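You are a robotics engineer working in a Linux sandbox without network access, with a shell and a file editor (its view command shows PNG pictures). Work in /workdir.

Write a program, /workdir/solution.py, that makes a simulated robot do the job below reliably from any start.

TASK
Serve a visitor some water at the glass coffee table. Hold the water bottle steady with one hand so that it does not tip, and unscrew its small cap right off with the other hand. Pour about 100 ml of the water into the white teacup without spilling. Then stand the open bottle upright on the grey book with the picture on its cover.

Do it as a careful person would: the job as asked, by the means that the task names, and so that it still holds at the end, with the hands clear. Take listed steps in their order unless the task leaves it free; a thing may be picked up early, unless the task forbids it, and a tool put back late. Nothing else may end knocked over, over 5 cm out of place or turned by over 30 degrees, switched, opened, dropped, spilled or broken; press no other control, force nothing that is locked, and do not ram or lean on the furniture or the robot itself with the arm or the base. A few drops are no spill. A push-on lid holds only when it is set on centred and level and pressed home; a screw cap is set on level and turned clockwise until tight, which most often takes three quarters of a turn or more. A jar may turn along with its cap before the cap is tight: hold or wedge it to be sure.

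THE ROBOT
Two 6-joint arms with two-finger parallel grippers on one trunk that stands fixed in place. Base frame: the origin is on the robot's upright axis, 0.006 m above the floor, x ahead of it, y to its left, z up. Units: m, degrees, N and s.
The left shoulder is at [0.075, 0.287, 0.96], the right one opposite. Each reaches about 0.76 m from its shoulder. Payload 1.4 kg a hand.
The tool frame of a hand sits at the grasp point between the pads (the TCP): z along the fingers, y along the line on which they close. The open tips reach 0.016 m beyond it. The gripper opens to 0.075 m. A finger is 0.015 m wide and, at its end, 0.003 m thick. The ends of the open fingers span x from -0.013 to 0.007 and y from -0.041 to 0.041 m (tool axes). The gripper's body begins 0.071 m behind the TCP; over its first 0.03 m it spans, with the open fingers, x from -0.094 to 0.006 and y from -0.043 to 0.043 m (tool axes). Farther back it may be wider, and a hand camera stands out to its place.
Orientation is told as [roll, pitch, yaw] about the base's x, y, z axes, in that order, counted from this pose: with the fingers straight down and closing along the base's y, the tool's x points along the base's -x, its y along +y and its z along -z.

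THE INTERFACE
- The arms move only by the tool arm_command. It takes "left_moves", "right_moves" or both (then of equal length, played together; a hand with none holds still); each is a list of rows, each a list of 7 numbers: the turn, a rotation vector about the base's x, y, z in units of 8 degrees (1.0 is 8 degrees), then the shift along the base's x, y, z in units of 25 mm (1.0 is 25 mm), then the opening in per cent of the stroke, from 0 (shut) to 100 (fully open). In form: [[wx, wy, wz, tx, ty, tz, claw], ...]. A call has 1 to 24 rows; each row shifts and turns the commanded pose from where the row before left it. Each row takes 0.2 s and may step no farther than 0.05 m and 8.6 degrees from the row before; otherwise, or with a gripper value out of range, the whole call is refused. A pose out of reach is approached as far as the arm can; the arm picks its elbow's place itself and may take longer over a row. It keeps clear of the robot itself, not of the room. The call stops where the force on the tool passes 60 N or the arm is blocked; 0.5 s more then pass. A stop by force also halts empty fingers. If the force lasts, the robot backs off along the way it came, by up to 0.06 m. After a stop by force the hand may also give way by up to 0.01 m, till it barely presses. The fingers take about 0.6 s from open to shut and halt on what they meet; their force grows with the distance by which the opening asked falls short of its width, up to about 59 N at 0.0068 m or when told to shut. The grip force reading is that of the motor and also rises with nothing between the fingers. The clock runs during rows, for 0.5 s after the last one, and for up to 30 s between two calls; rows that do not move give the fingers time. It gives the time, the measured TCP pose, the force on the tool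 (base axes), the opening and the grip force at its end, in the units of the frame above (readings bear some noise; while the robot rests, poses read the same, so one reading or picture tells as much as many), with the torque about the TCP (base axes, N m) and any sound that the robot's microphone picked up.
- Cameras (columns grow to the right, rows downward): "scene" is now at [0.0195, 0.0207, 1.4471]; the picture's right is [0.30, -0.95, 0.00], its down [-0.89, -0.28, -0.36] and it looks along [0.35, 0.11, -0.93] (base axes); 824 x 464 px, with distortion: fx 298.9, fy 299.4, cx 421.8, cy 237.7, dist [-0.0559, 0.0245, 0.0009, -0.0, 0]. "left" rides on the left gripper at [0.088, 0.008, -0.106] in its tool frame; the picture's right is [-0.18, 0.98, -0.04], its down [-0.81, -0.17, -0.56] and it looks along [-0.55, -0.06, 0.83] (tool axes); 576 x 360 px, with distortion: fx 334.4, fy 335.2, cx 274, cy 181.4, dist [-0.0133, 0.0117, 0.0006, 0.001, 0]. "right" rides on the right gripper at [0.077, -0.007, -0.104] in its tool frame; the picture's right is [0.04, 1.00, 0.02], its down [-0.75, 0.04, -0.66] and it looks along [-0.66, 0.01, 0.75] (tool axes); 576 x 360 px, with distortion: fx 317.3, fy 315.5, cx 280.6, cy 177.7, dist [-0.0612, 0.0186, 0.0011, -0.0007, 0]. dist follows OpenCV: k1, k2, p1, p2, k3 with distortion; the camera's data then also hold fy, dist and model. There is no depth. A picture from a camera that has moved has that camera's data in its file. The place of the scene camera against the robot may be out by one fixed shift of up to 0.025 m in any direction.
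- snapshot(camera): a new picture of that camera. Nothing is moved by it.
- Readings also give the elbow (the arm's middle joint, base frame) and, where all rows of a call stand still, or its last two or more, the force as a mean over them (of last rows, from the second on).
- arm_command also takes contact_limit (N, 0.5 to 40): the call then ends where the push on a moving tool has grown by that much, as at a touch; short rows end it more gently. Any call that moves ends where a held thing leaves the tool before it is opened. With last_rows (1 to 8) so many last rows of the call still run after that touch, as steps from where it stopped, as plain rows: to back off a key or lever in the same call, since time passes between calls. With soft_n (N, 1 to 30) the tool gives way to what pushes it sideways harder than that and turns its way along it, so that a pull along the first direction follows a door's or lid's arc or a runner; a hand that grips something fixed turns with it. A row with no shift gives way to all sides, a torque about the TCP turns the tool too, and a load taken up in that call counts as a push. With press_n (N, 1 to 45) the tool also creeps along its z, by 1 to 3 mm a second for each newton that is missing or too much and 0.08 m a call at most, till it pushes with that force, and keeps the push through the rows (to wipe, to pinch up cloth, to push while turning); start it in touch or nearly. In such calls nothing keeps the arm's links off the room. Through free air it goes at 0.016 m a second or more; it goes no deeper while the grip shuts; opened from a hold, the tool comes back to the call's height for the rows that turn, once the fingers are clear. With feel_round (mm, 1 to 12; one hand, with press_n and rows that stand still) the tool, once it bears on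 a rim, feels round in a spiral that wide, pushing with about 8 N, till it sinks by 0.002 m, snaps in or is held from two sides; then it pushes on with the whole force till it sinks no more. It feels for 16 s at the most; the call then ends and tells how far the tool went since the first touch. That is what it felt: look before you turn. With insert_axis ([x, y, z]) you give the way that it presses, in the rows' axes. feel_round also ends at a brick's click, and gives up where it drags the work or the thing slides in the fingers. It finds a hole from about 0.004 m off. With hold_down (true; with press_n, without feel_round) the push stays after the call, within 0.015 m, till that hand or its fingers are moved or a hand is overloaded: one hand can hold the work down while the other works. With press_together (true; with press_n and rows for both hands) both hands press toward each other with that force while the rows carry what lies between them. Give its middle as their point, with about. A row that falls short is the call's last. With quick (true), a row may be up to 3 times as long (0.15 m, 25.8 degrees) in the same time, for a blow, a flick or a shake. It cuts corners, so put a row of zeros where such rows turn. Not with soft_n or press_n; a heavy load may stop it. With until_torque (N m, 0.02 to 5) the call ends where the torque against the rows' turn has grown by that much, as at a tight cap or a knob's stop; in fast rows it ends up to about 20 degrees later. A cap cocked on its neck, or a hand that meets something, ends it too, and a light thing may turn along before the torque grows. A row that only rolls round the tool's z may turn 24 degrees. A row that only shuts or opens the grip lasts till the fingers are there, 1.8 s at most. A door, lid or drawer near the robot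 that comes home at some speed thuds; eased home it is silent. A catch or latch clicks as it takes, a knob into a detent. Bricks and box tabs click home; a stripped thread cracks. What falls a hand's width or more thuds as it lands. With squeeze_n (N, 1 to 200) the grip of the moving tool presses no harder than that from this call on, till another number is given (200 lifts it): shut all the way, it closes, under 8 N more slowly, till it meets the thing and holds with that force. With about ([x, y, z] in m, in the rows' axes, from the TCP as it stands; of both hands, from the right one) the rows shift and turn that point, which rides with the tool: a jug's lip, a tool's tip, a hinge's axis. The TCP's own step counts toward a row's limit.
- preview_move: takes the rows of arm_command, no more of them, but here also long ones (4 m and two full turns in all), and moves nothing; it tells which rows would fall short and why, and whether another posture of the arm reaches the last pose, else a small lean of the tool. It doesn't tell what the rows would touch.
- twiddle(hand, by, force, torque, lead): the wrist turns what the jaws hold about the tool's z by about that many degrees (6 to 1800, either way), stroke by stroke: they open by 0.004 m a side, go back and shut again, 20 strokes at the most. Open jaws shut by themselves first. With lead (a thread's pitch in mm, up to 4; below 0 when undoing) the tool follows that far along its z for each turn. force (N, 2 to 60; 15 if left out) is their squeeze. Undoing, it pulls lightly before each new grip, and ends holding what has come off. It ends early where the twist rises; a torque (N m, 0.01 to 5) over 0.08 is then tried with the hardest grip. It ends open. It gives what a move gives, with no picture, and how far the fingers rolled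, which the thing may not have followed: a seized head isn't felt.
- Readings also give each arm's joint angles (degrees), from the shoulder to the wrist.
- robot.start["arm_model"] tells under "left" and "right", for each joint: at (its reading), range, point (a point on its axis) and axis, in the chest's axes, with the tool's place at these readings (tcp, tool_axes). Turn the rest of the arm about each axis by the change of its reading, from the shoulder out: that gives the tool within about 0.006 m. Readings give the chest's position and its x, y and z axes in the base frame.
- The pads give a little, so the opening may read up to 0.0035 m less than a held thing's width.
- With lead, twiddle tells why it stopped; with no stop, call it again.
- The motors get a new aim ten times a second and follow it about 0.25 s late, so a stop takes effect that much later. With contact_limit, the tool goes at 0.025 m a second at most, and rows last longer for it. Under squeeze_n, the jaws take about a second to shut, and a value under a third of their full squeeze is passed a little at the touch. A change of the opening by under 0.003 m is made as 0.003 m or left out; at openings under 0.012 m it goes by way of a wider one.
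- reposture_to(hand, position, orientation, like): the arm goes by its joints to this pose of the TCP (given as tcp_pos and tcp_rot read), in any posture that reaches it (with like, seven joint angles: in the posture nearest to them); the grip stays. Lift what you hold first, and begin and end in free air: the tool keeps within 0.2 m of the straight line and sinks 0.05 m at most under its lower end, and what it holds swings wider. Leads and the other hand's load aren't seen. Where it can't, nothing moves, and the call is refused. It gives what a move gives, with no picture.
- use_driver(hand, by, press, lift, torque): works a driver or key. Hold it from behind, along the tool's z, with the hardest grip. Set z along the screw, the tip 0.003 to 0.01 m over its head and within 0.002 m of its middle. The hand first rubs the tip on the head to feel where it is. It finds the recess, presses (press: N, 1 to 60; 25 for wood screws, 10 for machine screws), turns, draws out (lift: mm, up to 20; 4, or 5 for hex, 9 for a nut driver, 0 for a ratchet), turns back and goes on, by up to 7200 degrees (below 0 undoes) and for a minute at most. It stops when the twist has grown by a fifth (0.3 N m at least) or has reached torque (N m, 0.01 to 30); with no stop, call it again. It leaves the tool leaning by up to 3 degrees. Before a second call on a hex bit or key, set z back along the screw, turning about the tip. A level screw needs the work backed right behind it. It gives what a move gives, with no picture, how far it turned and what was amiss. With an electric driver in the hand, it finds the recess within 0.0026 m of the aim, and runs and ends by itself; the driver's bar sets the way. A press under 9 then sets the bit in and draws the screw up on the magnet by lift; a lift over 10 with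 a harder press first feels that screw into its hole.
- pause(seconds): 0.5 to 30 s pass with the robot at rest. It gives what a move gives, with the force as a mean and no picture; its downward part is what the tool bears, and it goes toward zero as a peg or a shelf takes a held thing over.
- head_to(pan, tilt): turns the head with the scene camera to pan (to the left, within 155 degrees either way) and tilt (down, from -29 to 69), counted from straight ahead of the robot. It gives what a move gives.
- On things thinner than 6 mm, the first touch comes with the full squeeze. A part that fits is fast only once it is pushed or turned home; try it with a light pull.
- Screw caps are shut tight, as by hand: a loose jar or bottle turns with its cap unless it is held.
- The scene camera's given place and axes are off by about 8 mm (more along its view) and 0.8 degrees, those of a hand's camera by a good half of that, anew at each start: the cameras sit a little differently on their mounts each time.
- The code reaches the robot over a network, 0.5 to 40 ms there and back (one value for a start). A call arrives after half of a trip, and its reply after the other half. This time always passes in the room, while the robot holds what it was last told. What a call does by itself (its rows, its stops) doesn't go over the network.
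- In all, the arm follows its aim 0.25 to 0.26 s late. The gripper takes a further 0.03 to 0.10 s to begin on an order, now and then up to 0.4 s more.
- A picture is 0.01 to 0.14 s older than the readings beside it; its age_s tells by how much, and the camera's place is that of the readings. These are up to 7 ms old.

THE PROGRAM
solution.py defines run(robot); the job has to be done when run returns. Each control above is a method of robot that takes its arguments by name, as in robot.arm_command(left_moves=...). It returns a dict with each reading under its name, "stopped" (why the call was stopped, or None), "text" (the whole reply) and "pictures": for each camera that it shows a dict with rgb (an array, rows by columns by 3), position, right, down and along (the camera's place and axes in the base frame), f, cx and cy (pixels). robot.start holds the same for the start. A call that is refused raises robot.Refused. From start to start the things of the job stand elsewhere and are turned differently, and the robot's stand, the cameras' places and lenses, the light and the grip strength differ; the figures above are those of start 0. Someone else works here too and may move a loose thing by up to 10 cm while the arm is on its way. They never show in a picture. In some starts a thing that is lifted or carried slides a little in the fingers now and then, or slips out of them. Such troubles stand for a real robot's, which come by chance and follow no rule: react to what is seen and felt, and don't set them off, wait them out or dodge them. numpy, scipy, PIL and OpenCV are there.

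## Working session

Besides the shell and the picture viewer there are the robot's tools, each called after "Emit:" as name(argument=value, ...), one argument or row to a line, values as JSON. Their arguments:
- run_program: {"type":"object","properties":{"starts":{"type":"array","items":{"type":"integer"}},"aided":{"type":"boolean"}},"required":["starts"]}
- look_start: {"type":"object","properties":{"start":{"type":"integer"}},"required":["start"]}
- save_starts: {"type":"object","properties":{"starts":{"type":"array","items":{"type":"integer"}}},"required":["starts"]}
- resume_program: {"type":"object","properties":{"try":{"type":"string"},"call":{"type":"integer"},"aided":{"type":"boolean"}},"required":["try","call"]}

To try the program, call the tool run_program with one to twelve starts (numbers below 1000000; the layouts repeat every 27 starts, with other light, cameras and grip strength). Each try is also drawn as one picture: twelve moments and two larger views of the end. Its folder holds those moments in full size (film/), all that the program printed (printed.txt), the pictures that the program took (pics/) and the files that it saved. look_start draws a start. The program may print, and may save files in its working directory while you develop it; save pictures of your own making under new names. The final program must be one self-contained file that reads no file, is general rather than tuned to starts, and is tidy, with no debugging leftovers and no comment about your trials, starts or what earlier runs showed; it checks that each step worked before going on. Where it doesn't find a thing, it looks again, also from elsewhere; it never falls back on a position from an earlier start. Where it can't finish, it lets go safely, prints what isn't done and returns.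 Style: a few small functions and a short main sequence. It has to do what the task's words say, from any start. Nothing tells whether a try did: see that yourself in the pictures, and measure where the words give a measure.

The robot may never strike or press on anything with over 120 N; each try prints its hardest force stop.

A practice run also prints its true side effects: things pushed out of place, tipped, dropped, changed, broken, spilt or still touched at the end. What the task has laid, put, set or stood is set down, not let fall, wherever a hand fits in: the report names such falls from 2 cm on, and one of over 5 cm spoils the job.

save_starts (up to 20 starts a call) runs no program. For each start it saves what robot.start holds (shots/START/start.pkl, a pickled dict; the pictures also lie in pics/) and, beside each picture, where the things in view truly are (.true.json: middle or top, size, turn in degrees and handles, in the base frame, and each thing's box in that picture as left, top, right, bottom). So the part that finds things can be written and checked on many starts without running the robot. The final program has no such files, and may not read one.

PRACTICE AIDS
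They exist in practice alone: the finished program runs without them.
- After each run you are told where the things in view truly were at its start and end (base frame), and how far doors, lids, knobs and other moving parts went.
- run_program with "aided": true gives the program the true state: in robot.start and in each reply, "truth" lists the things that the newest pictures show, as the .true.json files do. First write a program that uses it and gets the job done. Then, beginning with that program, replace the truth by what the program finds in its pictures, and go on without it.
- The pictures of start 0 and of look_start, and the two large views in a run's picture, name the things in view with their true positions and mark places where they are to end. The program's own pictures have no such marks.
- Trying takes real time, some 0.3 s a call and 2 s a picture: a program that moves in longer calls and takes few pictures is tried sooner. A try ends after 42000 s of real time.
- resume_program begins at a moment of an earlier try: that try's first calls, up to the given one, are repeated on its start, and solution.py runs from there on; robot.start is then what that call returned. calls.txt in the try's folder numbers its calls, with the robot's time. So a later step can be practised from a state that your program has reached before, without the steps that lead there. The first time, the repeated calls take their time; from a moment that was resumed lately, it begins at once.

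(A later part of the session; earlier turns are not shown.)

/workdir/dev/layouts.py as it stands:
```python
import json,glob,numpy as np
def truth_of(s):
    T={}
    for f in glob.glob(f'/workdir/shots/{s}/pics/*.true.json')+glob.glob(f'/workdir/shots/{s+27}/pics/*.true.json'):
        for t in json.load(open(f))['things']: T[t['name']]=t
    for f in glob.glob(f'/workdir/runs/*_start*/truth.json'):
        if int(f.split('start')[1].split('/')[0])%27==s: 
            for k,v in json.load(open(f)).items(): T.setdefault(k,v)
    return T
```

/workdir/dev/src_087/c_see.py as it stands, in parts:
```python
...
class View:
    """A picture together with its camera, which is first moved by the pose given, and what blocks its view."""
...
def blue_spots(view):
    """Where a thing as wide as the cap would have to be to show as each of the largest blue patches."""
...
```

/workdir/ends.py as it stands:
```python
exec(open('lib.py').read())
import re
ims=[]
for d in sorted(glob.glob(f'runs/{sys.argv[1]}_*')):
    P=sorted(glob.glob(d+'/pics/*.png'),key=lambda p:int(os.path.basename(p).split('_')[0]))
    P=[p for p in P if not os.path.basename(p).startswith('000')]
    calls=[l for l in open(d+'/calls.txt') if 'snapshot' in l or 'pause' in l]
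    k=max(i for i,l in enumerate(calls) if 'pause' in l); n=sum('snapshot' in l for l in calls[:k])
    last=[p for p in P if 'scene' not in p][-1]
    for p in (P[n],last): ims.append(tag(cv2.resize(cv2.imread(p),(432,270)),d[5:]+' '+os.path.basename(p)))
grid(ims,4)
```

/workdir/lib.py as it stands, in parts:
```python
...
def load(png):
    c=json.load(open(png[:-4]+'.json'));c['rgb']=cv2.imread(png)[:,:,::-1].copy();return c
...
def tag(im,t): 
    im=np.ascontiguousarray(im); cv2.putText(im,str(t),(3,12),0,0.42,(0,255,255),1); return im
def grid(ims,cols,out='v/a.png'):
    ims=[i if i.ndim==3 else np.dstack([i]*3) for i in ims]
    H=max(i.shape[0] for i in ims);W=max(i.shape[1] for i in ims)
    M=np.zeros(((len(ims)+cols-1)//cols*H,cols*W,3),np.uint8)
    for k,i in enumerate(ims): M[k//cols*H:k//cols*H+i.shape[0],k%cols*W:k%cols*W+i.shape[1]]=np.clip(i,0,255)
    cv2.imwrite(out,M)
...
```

View /workdir/v/a.png

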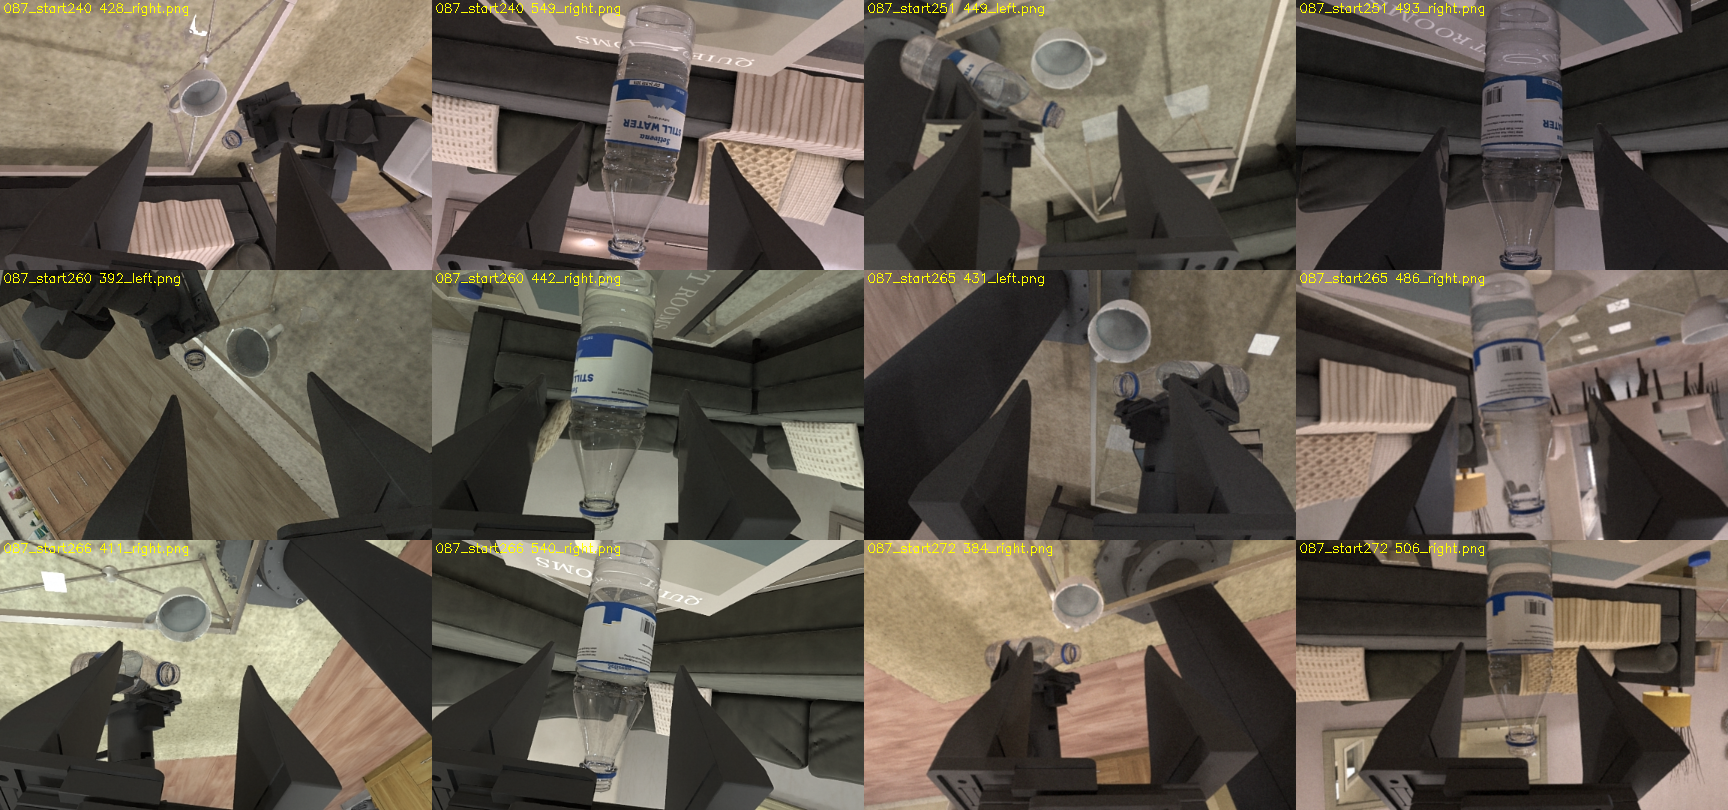

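Emit:
run_program(
  starts=[244,270,276,277,284,268],
  aided=false,
)

```text
start 244: the program ran to its end; ended at 536 s after 532 calls; force stops 0; side effects: none; picture: runs/088_start244/film.png
truly, at the start (base frame, m): water bottle middle [0.441, 0.131, 0.511], turned -155.0 degrees; teacup middle [0.47, 0.307, 0.435], turned 80.0 degrees; grey design book middle [0.522, -0.213, 0.458], turned 159.0 degrees; lid middle [0.441, 0.131, 0.614], turned -155.0 degrees; grey design book cover middle [0.521, -0.215, 0.469], turned to -0.0 degrees (shut 0.0, open 175.0); black photo book cover middle [0.528, -0.217, 0.444], turned to -0.0 degrees (shut 0.0, open 175.0); black photo book middle [0.528, -0.216, 0.425], turned 164.0 degrees
truly, at the end (base frame, m): water bottle middle [0.534, -0.214, 0.577], turned 83.0 degrees; teacup middle [0.47, 0.307, 0.435], turned 80.0 degrees; grey design book middle [0.522, -0.213, 0.458], turned 159.0 degrees
truly, parts that move: grey design book cover turns from 0 (shut) to 175 (open) degrees: -0 at the start, -0 to -0 on the way, -0 at the end; black photo book cover turns from 0 (shut) to 175 (open) degrees: -0 at the start, -0 to -0 on the way, -0 at the end
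The cup holds about 96 ml. All done.

start 270: the program ran to its end; ended at 487 s after 464 calls; force stops 0; side effects: none; picture: runs/088_start270/film.png
truly, at the start (base frame, m): water bottle middle [0.359, -0.099, 0.513], turned 45.0 degrees; teacup middle [0.275, 0.244, 0.438], turned -9.0 degrees; grey design book middle [0.361, -0.368, 0.459], turned -94.0 degrees; lid middle [0.359, -0.099, 0.617], turned 45.0 degrees; grey design book cover middle [0.362, -0.368, 0.469], turned to -0.0 degrees (shut 0.0, open 175.0); black photo book cover middle [0.374, -0.344, 0.445], turned to -0.0 degrees (shut 0.0, open 175.0); black photo book middle [0.376, -0.344, 0.427], turned 86.0 degrees; glass coffee table middle [0.372, -0.178, 0.205], turned -94.0 degrees
truly, at the end (base frame, m): water bottle middle [0.387, -0.383, 0.577], turned 0.0 degrees; teacup middle [0.275, 0.244, 0.438], turned -9.0 degrees; grey design book middle [0.361, -0.368, 0.459], turned -94.0 degrees
truly, parts that move: grey design book cover turns from 0 (shut) to 175 (open) degrees: -0 at the start, -0 to -0 on the way, -0 at the end; black photo book cover turns from 0 (shut) to 175 (open) degrees: -0 at the start, -0 to -0 on the way, -0 at the end
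Aiming by one view: the right arm would not get there
The cup holds about 100 ml. All done.

start 276: the program ran to its end; ended at 679 s after 618 calls; force stops 0; side effects: none; picture: runs/088_start276/film.png
truly, at the start (base frame, m): water bottle middle [0.592, 0.211, 0.51], turned 51.0 degrees; teacup middle [0.356, 0.413, 0.434], turned 108.0 degrees; grey design book middle [0.591, -0.026, 0.459], turned 105.0 degrees; lid middle [0.592, 0.211, 0.613], turned 51.0 degrees; grey design book cover middle [0.589, -0.027, 0.47], turned to -0.0 degrees (shut 0.0, open 175.0); black photo book cover middle [0.603, -0.038, 0.445], turned to -0.0 degrees (shut 0.0, open 175.0)
truly, at the end (base frame, m): water bottle middle [0.574, -0.013, 0.578], turned 103.0 degrees; teacup middle [0.356, 0.413, 0.434], turned 108.0 degrees; grey design book middle [0.591, -0.026, 0.459], turned 105.0 degrees
truly, parts that move: grey design book cover turns from 0 (shut) to 175 (open) degrees: -0 at the start, -0 to -0 on the way, -0 at the end; black photo book cover turns from 0 (shut) to 175 (open) degrees: -0 at the start, -0 to -0 on the way, -0 at the end
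Trouble while opening the bottle: the bottle has slipped in the hand
Trouble while opening the bottle: the right arm would not get there
The cup holds about 98 ml. All done.

start 277: the program ran to its end; ended at 397 s after 400 calls; force stops 0; side effects: none; picture: runs/088_start277/film.png
truly, at the start (base frame, m): water bottle middle [0.558, -0.009, 0.524], turned 73.0 degrees; teacup middle [0.445, 0.088, 0.449], turned -95.0 degrees; grey design book middle [0.6, -0.313, 0.467], turned 3.0 degrees; lid middle [0.558, -0.009, 0.628], turned 73.0 degrees; grey design book cover middle [0.6, -0.311, 0.476], turned to -0.0 degrees (shut 0.0, open 175.0); black photo book cover middle [0.584, -0.33, 0.454], turned to -0.0 degrees (shut 0.0, open 175.0); black photo book middle [0.584, -0.329, 0.436], turned 179.0 degrees; glass coffee table middle [0.571, -0.18, 0.216], turned -93.0 degrees
truly, at the end (base frame, m): water bottle middle [0.613, -0.318, 0.584], turned 53.0 degrees; teacup middle [0.445, 0.088, 0.449], turned -95.0 degrees; grey design book middle [0.6, -0.313, 0.467], turned 3.0 degrees
truly, parts that move: grey design book cover turns from 0 (shut) to 175 (open) degrees: -0 at the start, -0 to -0 on the way, -0 at the end; black photo book cover turns from 0 (shut) to 175 (open) degrees: -0 at the start, -0 to -0 on the way, -0 at the end
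The cup holds about 102 ml. All done.

start 284: the program ran to its end; ended at 405 s after 421 calls; force stops 0; side effects: none; picture: runs/088_start284/film.png
truly, at the start (base frame, m): water bottle middle [0.5, -0.263, 0.514], turned 78.0 degrees; teacup middle [0.353, -0.072, 0.439], turned -87.0 degrees; grey design book middle [0.511, -0.51, 0.462], turned -163.0 degrees; lid middle [0.5, -0.263, 0.618], turned 78.0 degrees
truly, at the end (base frame, m): water bottle middle [0.518, -0.513, 0.581], turned 124.0 degrees; teacup middle [0.353, -0.072, 0.439], turned -87.0 degrees; grey design book middle [0.511, -0.51, 0.462], turned -163.0 degrees
truly, parts that move: grey design book cover turns from 0 (shut) to 175 (open) degrees: -0 at the start, -0 to -0 on the way, -0 at the end; black photo book cover turns from 0 (shut) to 175 (open) degrees: -0 at the start, -0 to -0 on the way, -0 at the end
The cup holds about 97 ml. All done.

start 268: the program ran to its end; ended at 568 s after 658 calls; force stops 0; side effects: none; picture: runs/088_start268/film.png
truly, at the start (base frame, m): water bottle middle [0.39, -0.248, 0.523], turned 96.0 degrees; teacup middle [0.367, -0.084, 0.448], turned -27.0 degrees; grey design book middle [0.503, -0.529, 0.468], turned 44.0 degrees; lid middle [0.39, -0.248, 0.627], turned 96.0 degrees; grey design book cover middle [0.502, -0.527, 0.478], turned to -0.0 degrees (shut 0.0, open 175.0); black photo book cover middle [0.496, -0.539, 0.454], turned to -0.0 degrees (shut 0.0, open 175.0); black photo book middle [0.497, -0.54, 0.436], turned 53.0 degrees; glass coffee table middle [0.506, -0.361, 0.215], turned -94.0 degrees
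truly, at the end (base frame, m): water bottle middle [0.527, -0.508, 0.586], turned 48.0 degrees; teacup middle [0.367, -0.084, 0.448], turned -27.0 degrees; grey design book middle [0.503, -0.529, 0.468], turned 44.0 degrees
truly, parts that move: grey design book cover turns from 0 (shut) to 175 (open) degrees: -0 at the start, -0 to -0 on the way, -0 at the end; black photo book cover turns from 0 (shut) to 175 (open) degrees: -0 at the start, -0 to -0 on the way, -0 at the end
Trouble while opening the bottle: the cap clings to a finger
The cup holds about 105 ml. All done.
```

```bash
cd /workdir && md5sum solution.py && python ends.py 088 && cp v/a.png v/ends088.png && ls runs/088_start268/pics/*.png | sed 's/.*\///; s/.png//' | sort -n | tr '\n' ' '
```

```text
7b8e667db21b528e5e55143c363da140  solution.py
000_left 000_right 000_scene 001_left 002_right 012_scene 013_scene 020_right 021_scene 024_right 028_right 035_right 042_right 043_scene 044_scene 050_right 054_scene 055_right 078_right 085_right 098_left 099_scene 102_left 106_left 109_left 115_left 116_scene 117_scene 123_right 126_right 130_right 133_right 136_right 146_left 147_right 151_right 160_right 170_left 171_right 174_right 184_right 199_scene 230_right 273_right 313_right 357_scene 381_right 387_left 393_left 401_scene 406_right 407_scene 410_right 415_right 422_right 429_right 430_scene 431_scene 436_right 439_right 445_left 448_left 453_left 456_left 457_left 460_left 463_left 464_left 467_left 470_left 473_left 477_left 480_left 483_left 486_left 489_left 492_left 495_left 498_left 501_left 504_left 507_left 510_left 513_left 516_left 519_left 523_left 526_left 529_left 532_left 535_left 538_left 541_left 544_left 547_left 550_left 553_left 556_left 559_left 562_left 565_left 569_left 572_left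 575_left 578_left 581_left 584_left 587_left 591_left 594_left 597_left 602_left 605_left 608_left 611_left 614_left 617_left 620_left 623_left 626_left 629_left 632_left 635_left 638_left 643_left 652_right 653_scene 658_scene 661_scene 662_right 685_right 691_right 696_scene 
```

View /workdir/v/ends088.png

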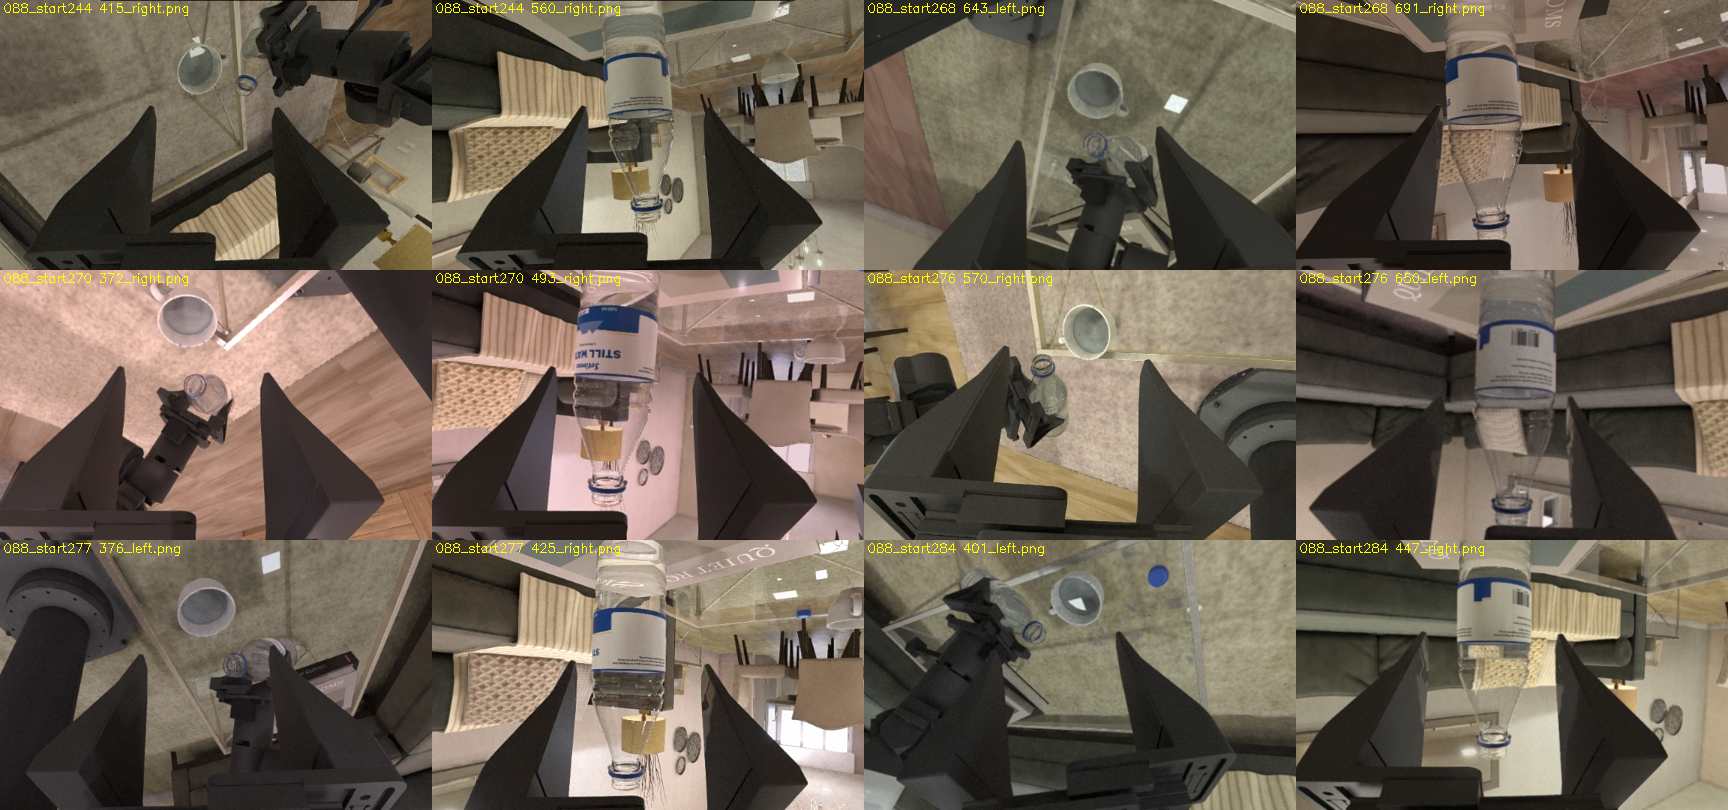

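View /workdir/runs/088_start268/film.png

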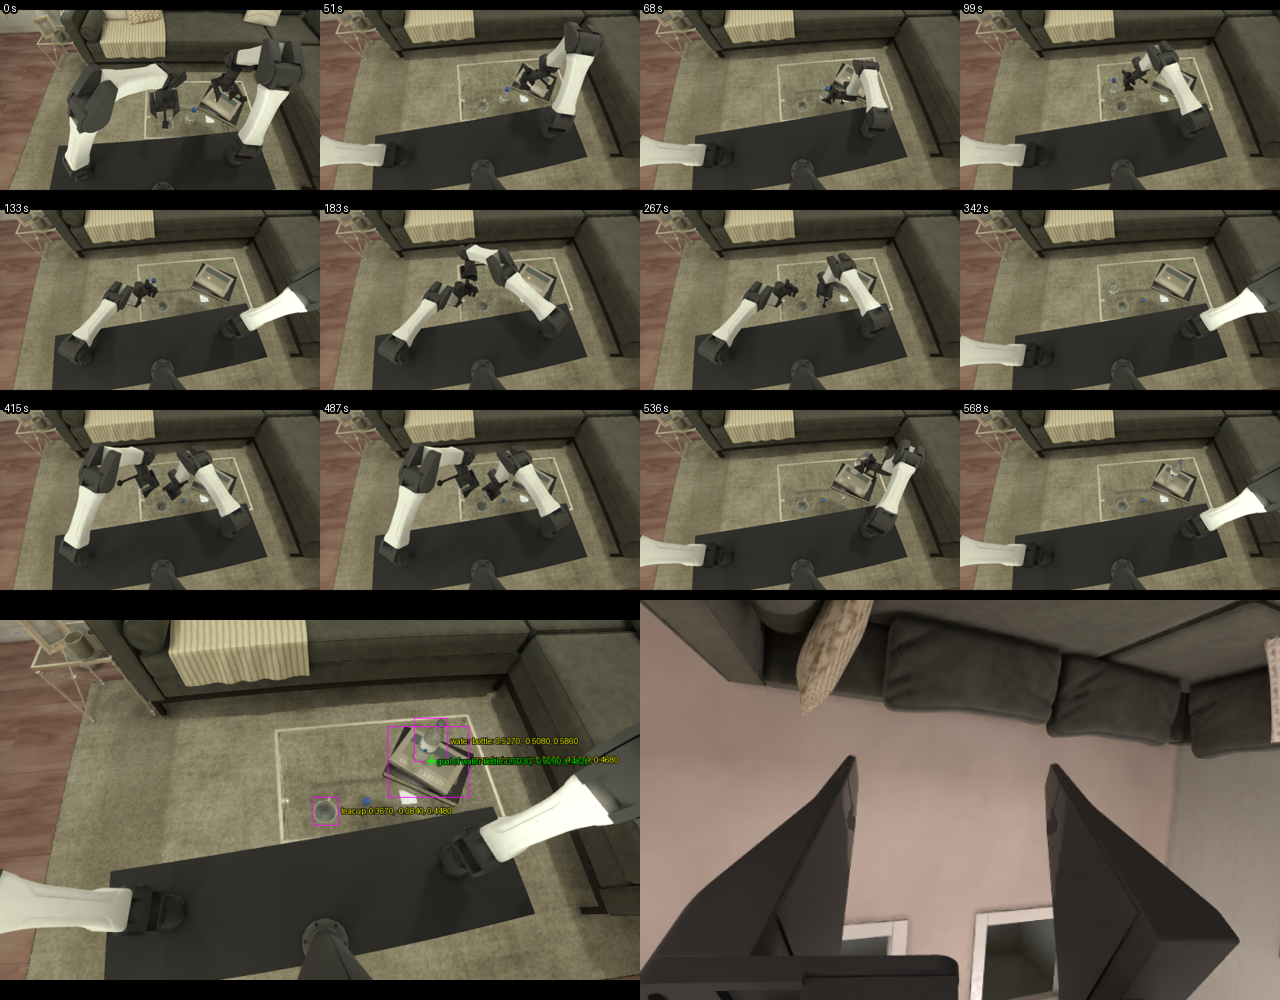

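```bash
cd /workdir && grep -n "def blue_spots" -A16 src/c_see.py && python - <<'P'
exec(open('lib.py').read())
d='runs/088_start268/pics/'
ims=[tag(cv2.imread(d+n+'.png'),n) for n in ('184_right','230_right','273_right','313_right')]
for n in ('357_scene','401_scene'):
    ims.append(tag(cv2.resize(cv2.imread(d+n+'.png')[130:310,340:628],(576,360),interpolation=cv2.INTER_CUBIC),n))
grid(ims,3)
for n in ('230_right','273_right','313_right','381_right'):
    v=View(load(d+n+'.png')); print(n,v.position,blue_spots(v))
P
sed -n '215,232p;340,385p' runs/088_start268/calls.txt | grep -v preview | tr '\n' ';'
```

```text
236:def blue_spots(view):
237-    """Where a thing as wide as the cap would have to be to show as each of the largest blue patches."""
238-    blue = blueness(view)
239-    labels, count = ndimage.label(ndimage.gaussian_filter(blue, 0.8) > 0.15)
240-    for label in np.argsort(-ndimage.sum(blue ** 2, labels, range(1, count + 1)))[:8] + 1:
241-        rays = view.rays(np.argwhere(labels == label)[:, ::-1])
242-        ray = unit(rays.mean(0))
243-        yield view.position + ray * 0.0315 / (np.ptp(rays @ unit(np.cross(ray, [0, 0, 1]))) + 0.004)
244-
245-
246-def find_top(view, guess):
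247-    """Rough place of the blue cap, or of the blue ring that it leaves on the neck, seen from nearby."""
248-    for spot in blue_spots(view):
249-        if length(spot - guess) < 0.075:
250-            return spot
251-    raise Trouble("the top of the bottle is not where it was")
252-
230_right [ 0.2842 -0.2374  0.5756] <generator object blue_spots at 0x7f23792a8680>
273_right [ 0.2969 -0.2186  0.5675] <generator object blue_spots at 0x7f23792a8680>
313_right [ 0.2874 -0.2431  0.574 ] <generator object blue_spots at 0x7f23792a8400>
381_right [ 0.2828 -0.2675  0.5899] <generator object blue_spots at 0x7f23792a87c0>
215 236.8 s arm_command;217 237.7 s arm_command;219 238.6 s arm_command;221 239.6 s arm_command;223 240.5 s arm_command;225 241.4 s arm_command;227 242.3 s arm_command;229 243.3 s arm_command;231 244.2 s arm_command;341 310.4 s arm_command;343 311.3 s arm_command;345 312.2 s arm_command;347 313.6 s arm_command;348 315.3 s arm_command;350 317.0 s arm_command;351 317.0 s snapshot;353 322.4 s arm_command;355 324.3 s arm_command;356 324.3 s snapshot;357 326.8 s arm_command;359 328.9 s arm_command;361 331.2 s arm_command;362 331.2 s snapshot;364 334.2 s arm_command;366 339.5 s arm_command;368 342.2 s arm_command;369 342.2 s snapshot;371 353.9 s arm_command;373 356.0 s arm_command;374 356.1 s snapshot;375 356.1 s snapshot;377 360.7 s arm_command;378 360.8 s snapshot;380 362.7 s arm_command;382 363.4 s arm_command;383 363.4 s snapshot;385 364.7 s arm_command;
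```

View /workdir/v/a.png

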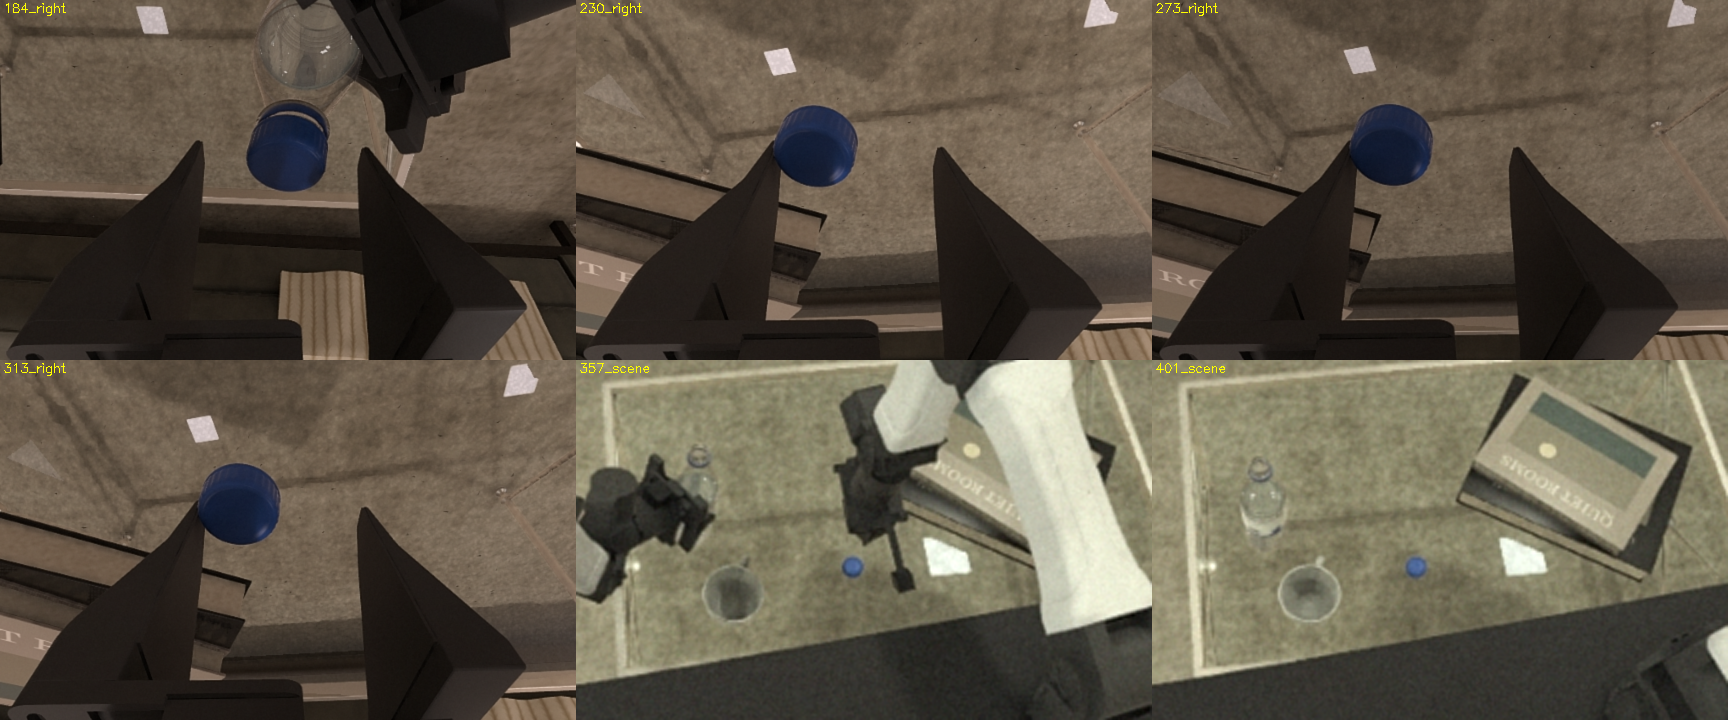

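```bash
cd /workdir && python - <<'P'
exec(open('lib.py').read())
d='runs/088_start268/pics/'
ims=[tag(cv2.resize(cv2.imread(d+n+'.png')[170:260,400:544],(576,360),interpolation=cv2.INTER_CUBIC),n) for n in ('199_scene','357_scene','401_scene','696_scene')]
ims+=[tag(cv2.imread(d+n+'.png'),n) for n in ('381_right','406_right')]
grid(ims,3)
for n in ('230_right','273_right','313_right','381_right'):
    v=View(load(d+n+'.png')); print(n,v.position,list(blue_spots(v))[:1])
P
grep -n "snapshot" runs/088_start268/calls.txt | sed -n 34,46p; sed -n '305,356p' runs/088_start268/calls.txt | tr '\n' ';'
```

```text
230_right [ 0.2842 -0.2374  0.5756] [array([ 0.3639, -0.2841,  0.4873])]
273_right [ 0.2969 -0.2186  0.5675] [array([ 0.3755, -0.2669,  0.4792])]
313_right [ 0.2874 -0.2431  0.574 ] [array([ 0.3648, -0.2894,  0.4832])]
381_right [ 0.2828 -0.2675  0.5899] [array([ 0.3934, -0.2473,  0.4272])]
140:140 174.2 s snapshot
149:149 187.2 s snapshot
150:150 187.7 s snapshot
153:153 191.7 s snapshot
162:162 195.2 s snapshot
175:175 215.0 s snapshot
205:205 232.1 s snapshot
246:246 252.9 s snapshot
285:285 273.2 s snapshot
327:327 302.5 s snapshot
351:351 317.0 s snapshot
356:356 324.3 s snapshot
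362:362 331.2 s snapshot
305 282.5 s arm_command;306 282.5 s preview_move;307 283.4 s arm_command;308 283.4 s preview_move;309 284.3 s arm_command;310 284.3 s preview_move;311 285.2 s arm_command;312 285.2 s preview_move;313 286.2 s arm_command;314 286.2 s preview_move;315 287.1 s arm_command;316 287.1 s preview_move;317 288.0 s arm_command;318 288.0 s preview_move;319 289.4 s arm_command;320 289.4 s preview_move;321 290.5 s arm_command;322 290.5 s preview_move;323 292.8 s arm_command;324 298.9 s arm_command;325 300.4 s preview_move;326 302.5 s arm_command;327 302.5 s snapshot;328 303.1 s preview_move;329 304.9 s arm_command;330 304.9 s preview_move;331 305.8 s arm_command;332 305.8 s preview_move;333 306.7 s arm_command;334 306.7 s preview_move;335 307.6 s arm_command;336 307.6 s preview_move;337 308.6 s arm_command;338 308.6 s preview_move;339 309.5 s arm_command;340 309.5 s preview_move;341 310.4 s arm_command;342 310.4 s preview_move;343 311.3 s arm_command;344 311.3 s preview_move;345 312.2 s arm_command;346 312.3 s preview_move;347 313.6 s arm_command;348 315.3 s arm_command;349 315.3 s preview_move;350 317.0 s arm_command;351 317.0 s snapshot;352 317.1 s preview_move;353 322.4 s arm_command;354 322.4 s preview_move;355 324.3 s arm_command;356 324.3 s snapshot;
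```

View /workdir/v/a.png

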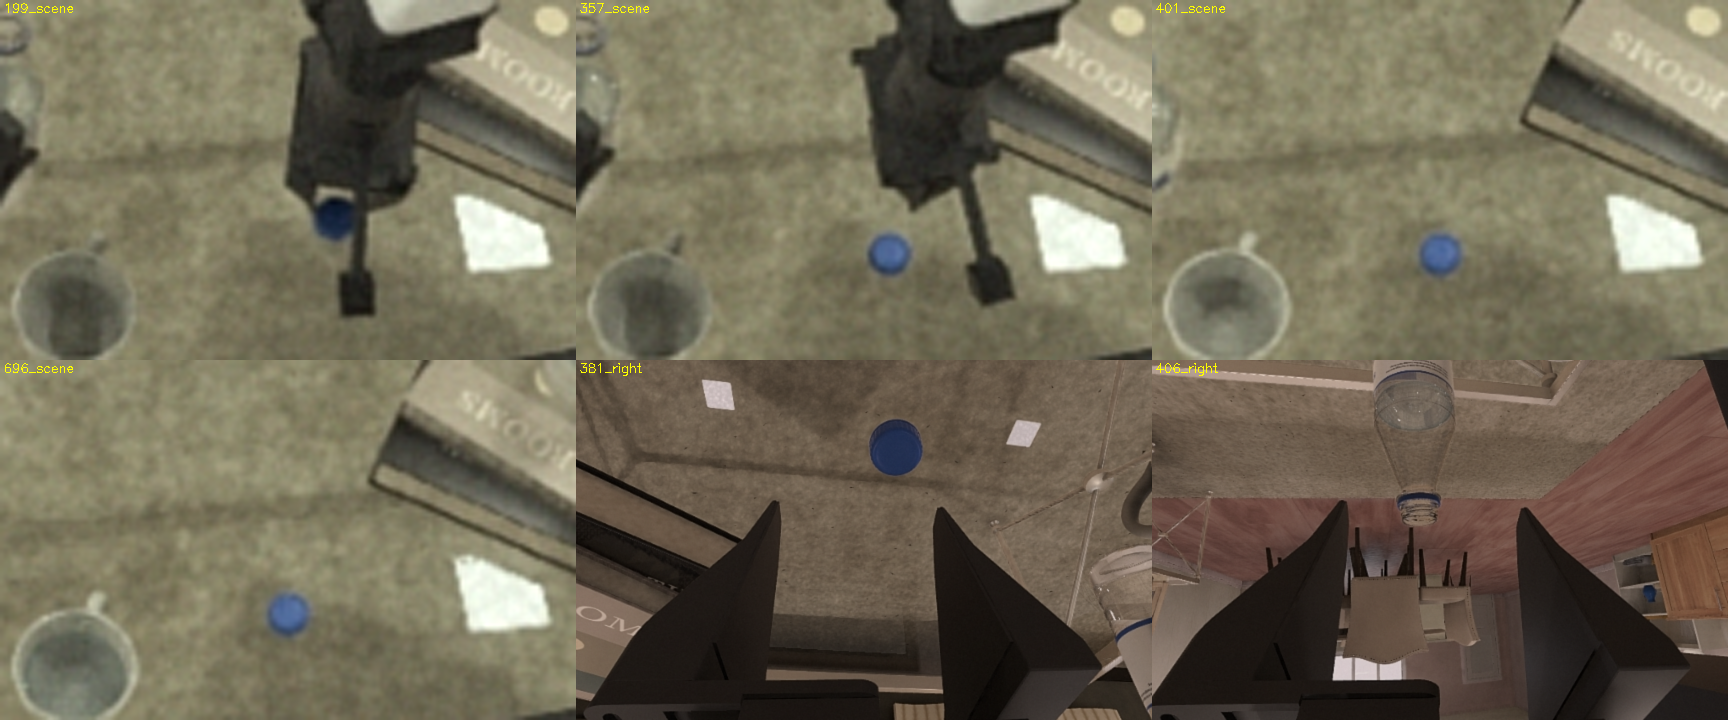

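```bash
cd /workdir && md5sum solution.py && cat src/*.py | grep -v '^ *note(' | md5sum && grep -nE '^(import|from) ' solution.py && (grep -nE 'truth|note\(|open\(|pickle|imwrite|sleep|TODO' solution.py || echo "no aids, file access or debugging leftovers") && cd /tmp && python -c "
import importlib.util as u
s=u.spec_from_file_location('s','/workdir/solution.py'); m=u.module_from_spec(s); s.loader.exec_module(m); print('run defined:',callable(m.run))"
```

```text
7b8e667db21b528e5e55143c363da140  solution.py
7b8e667db21b528e5e55143c363da140  -
6:from collections import Counter
7:from contextlib import suppress
9:import cv2
10:import numpy as np
11:from scipy import ndimage, optimize
12:from scipy.spatial.transform import Rotation
no aids, file access or debugging leftovers
run defined: True
```

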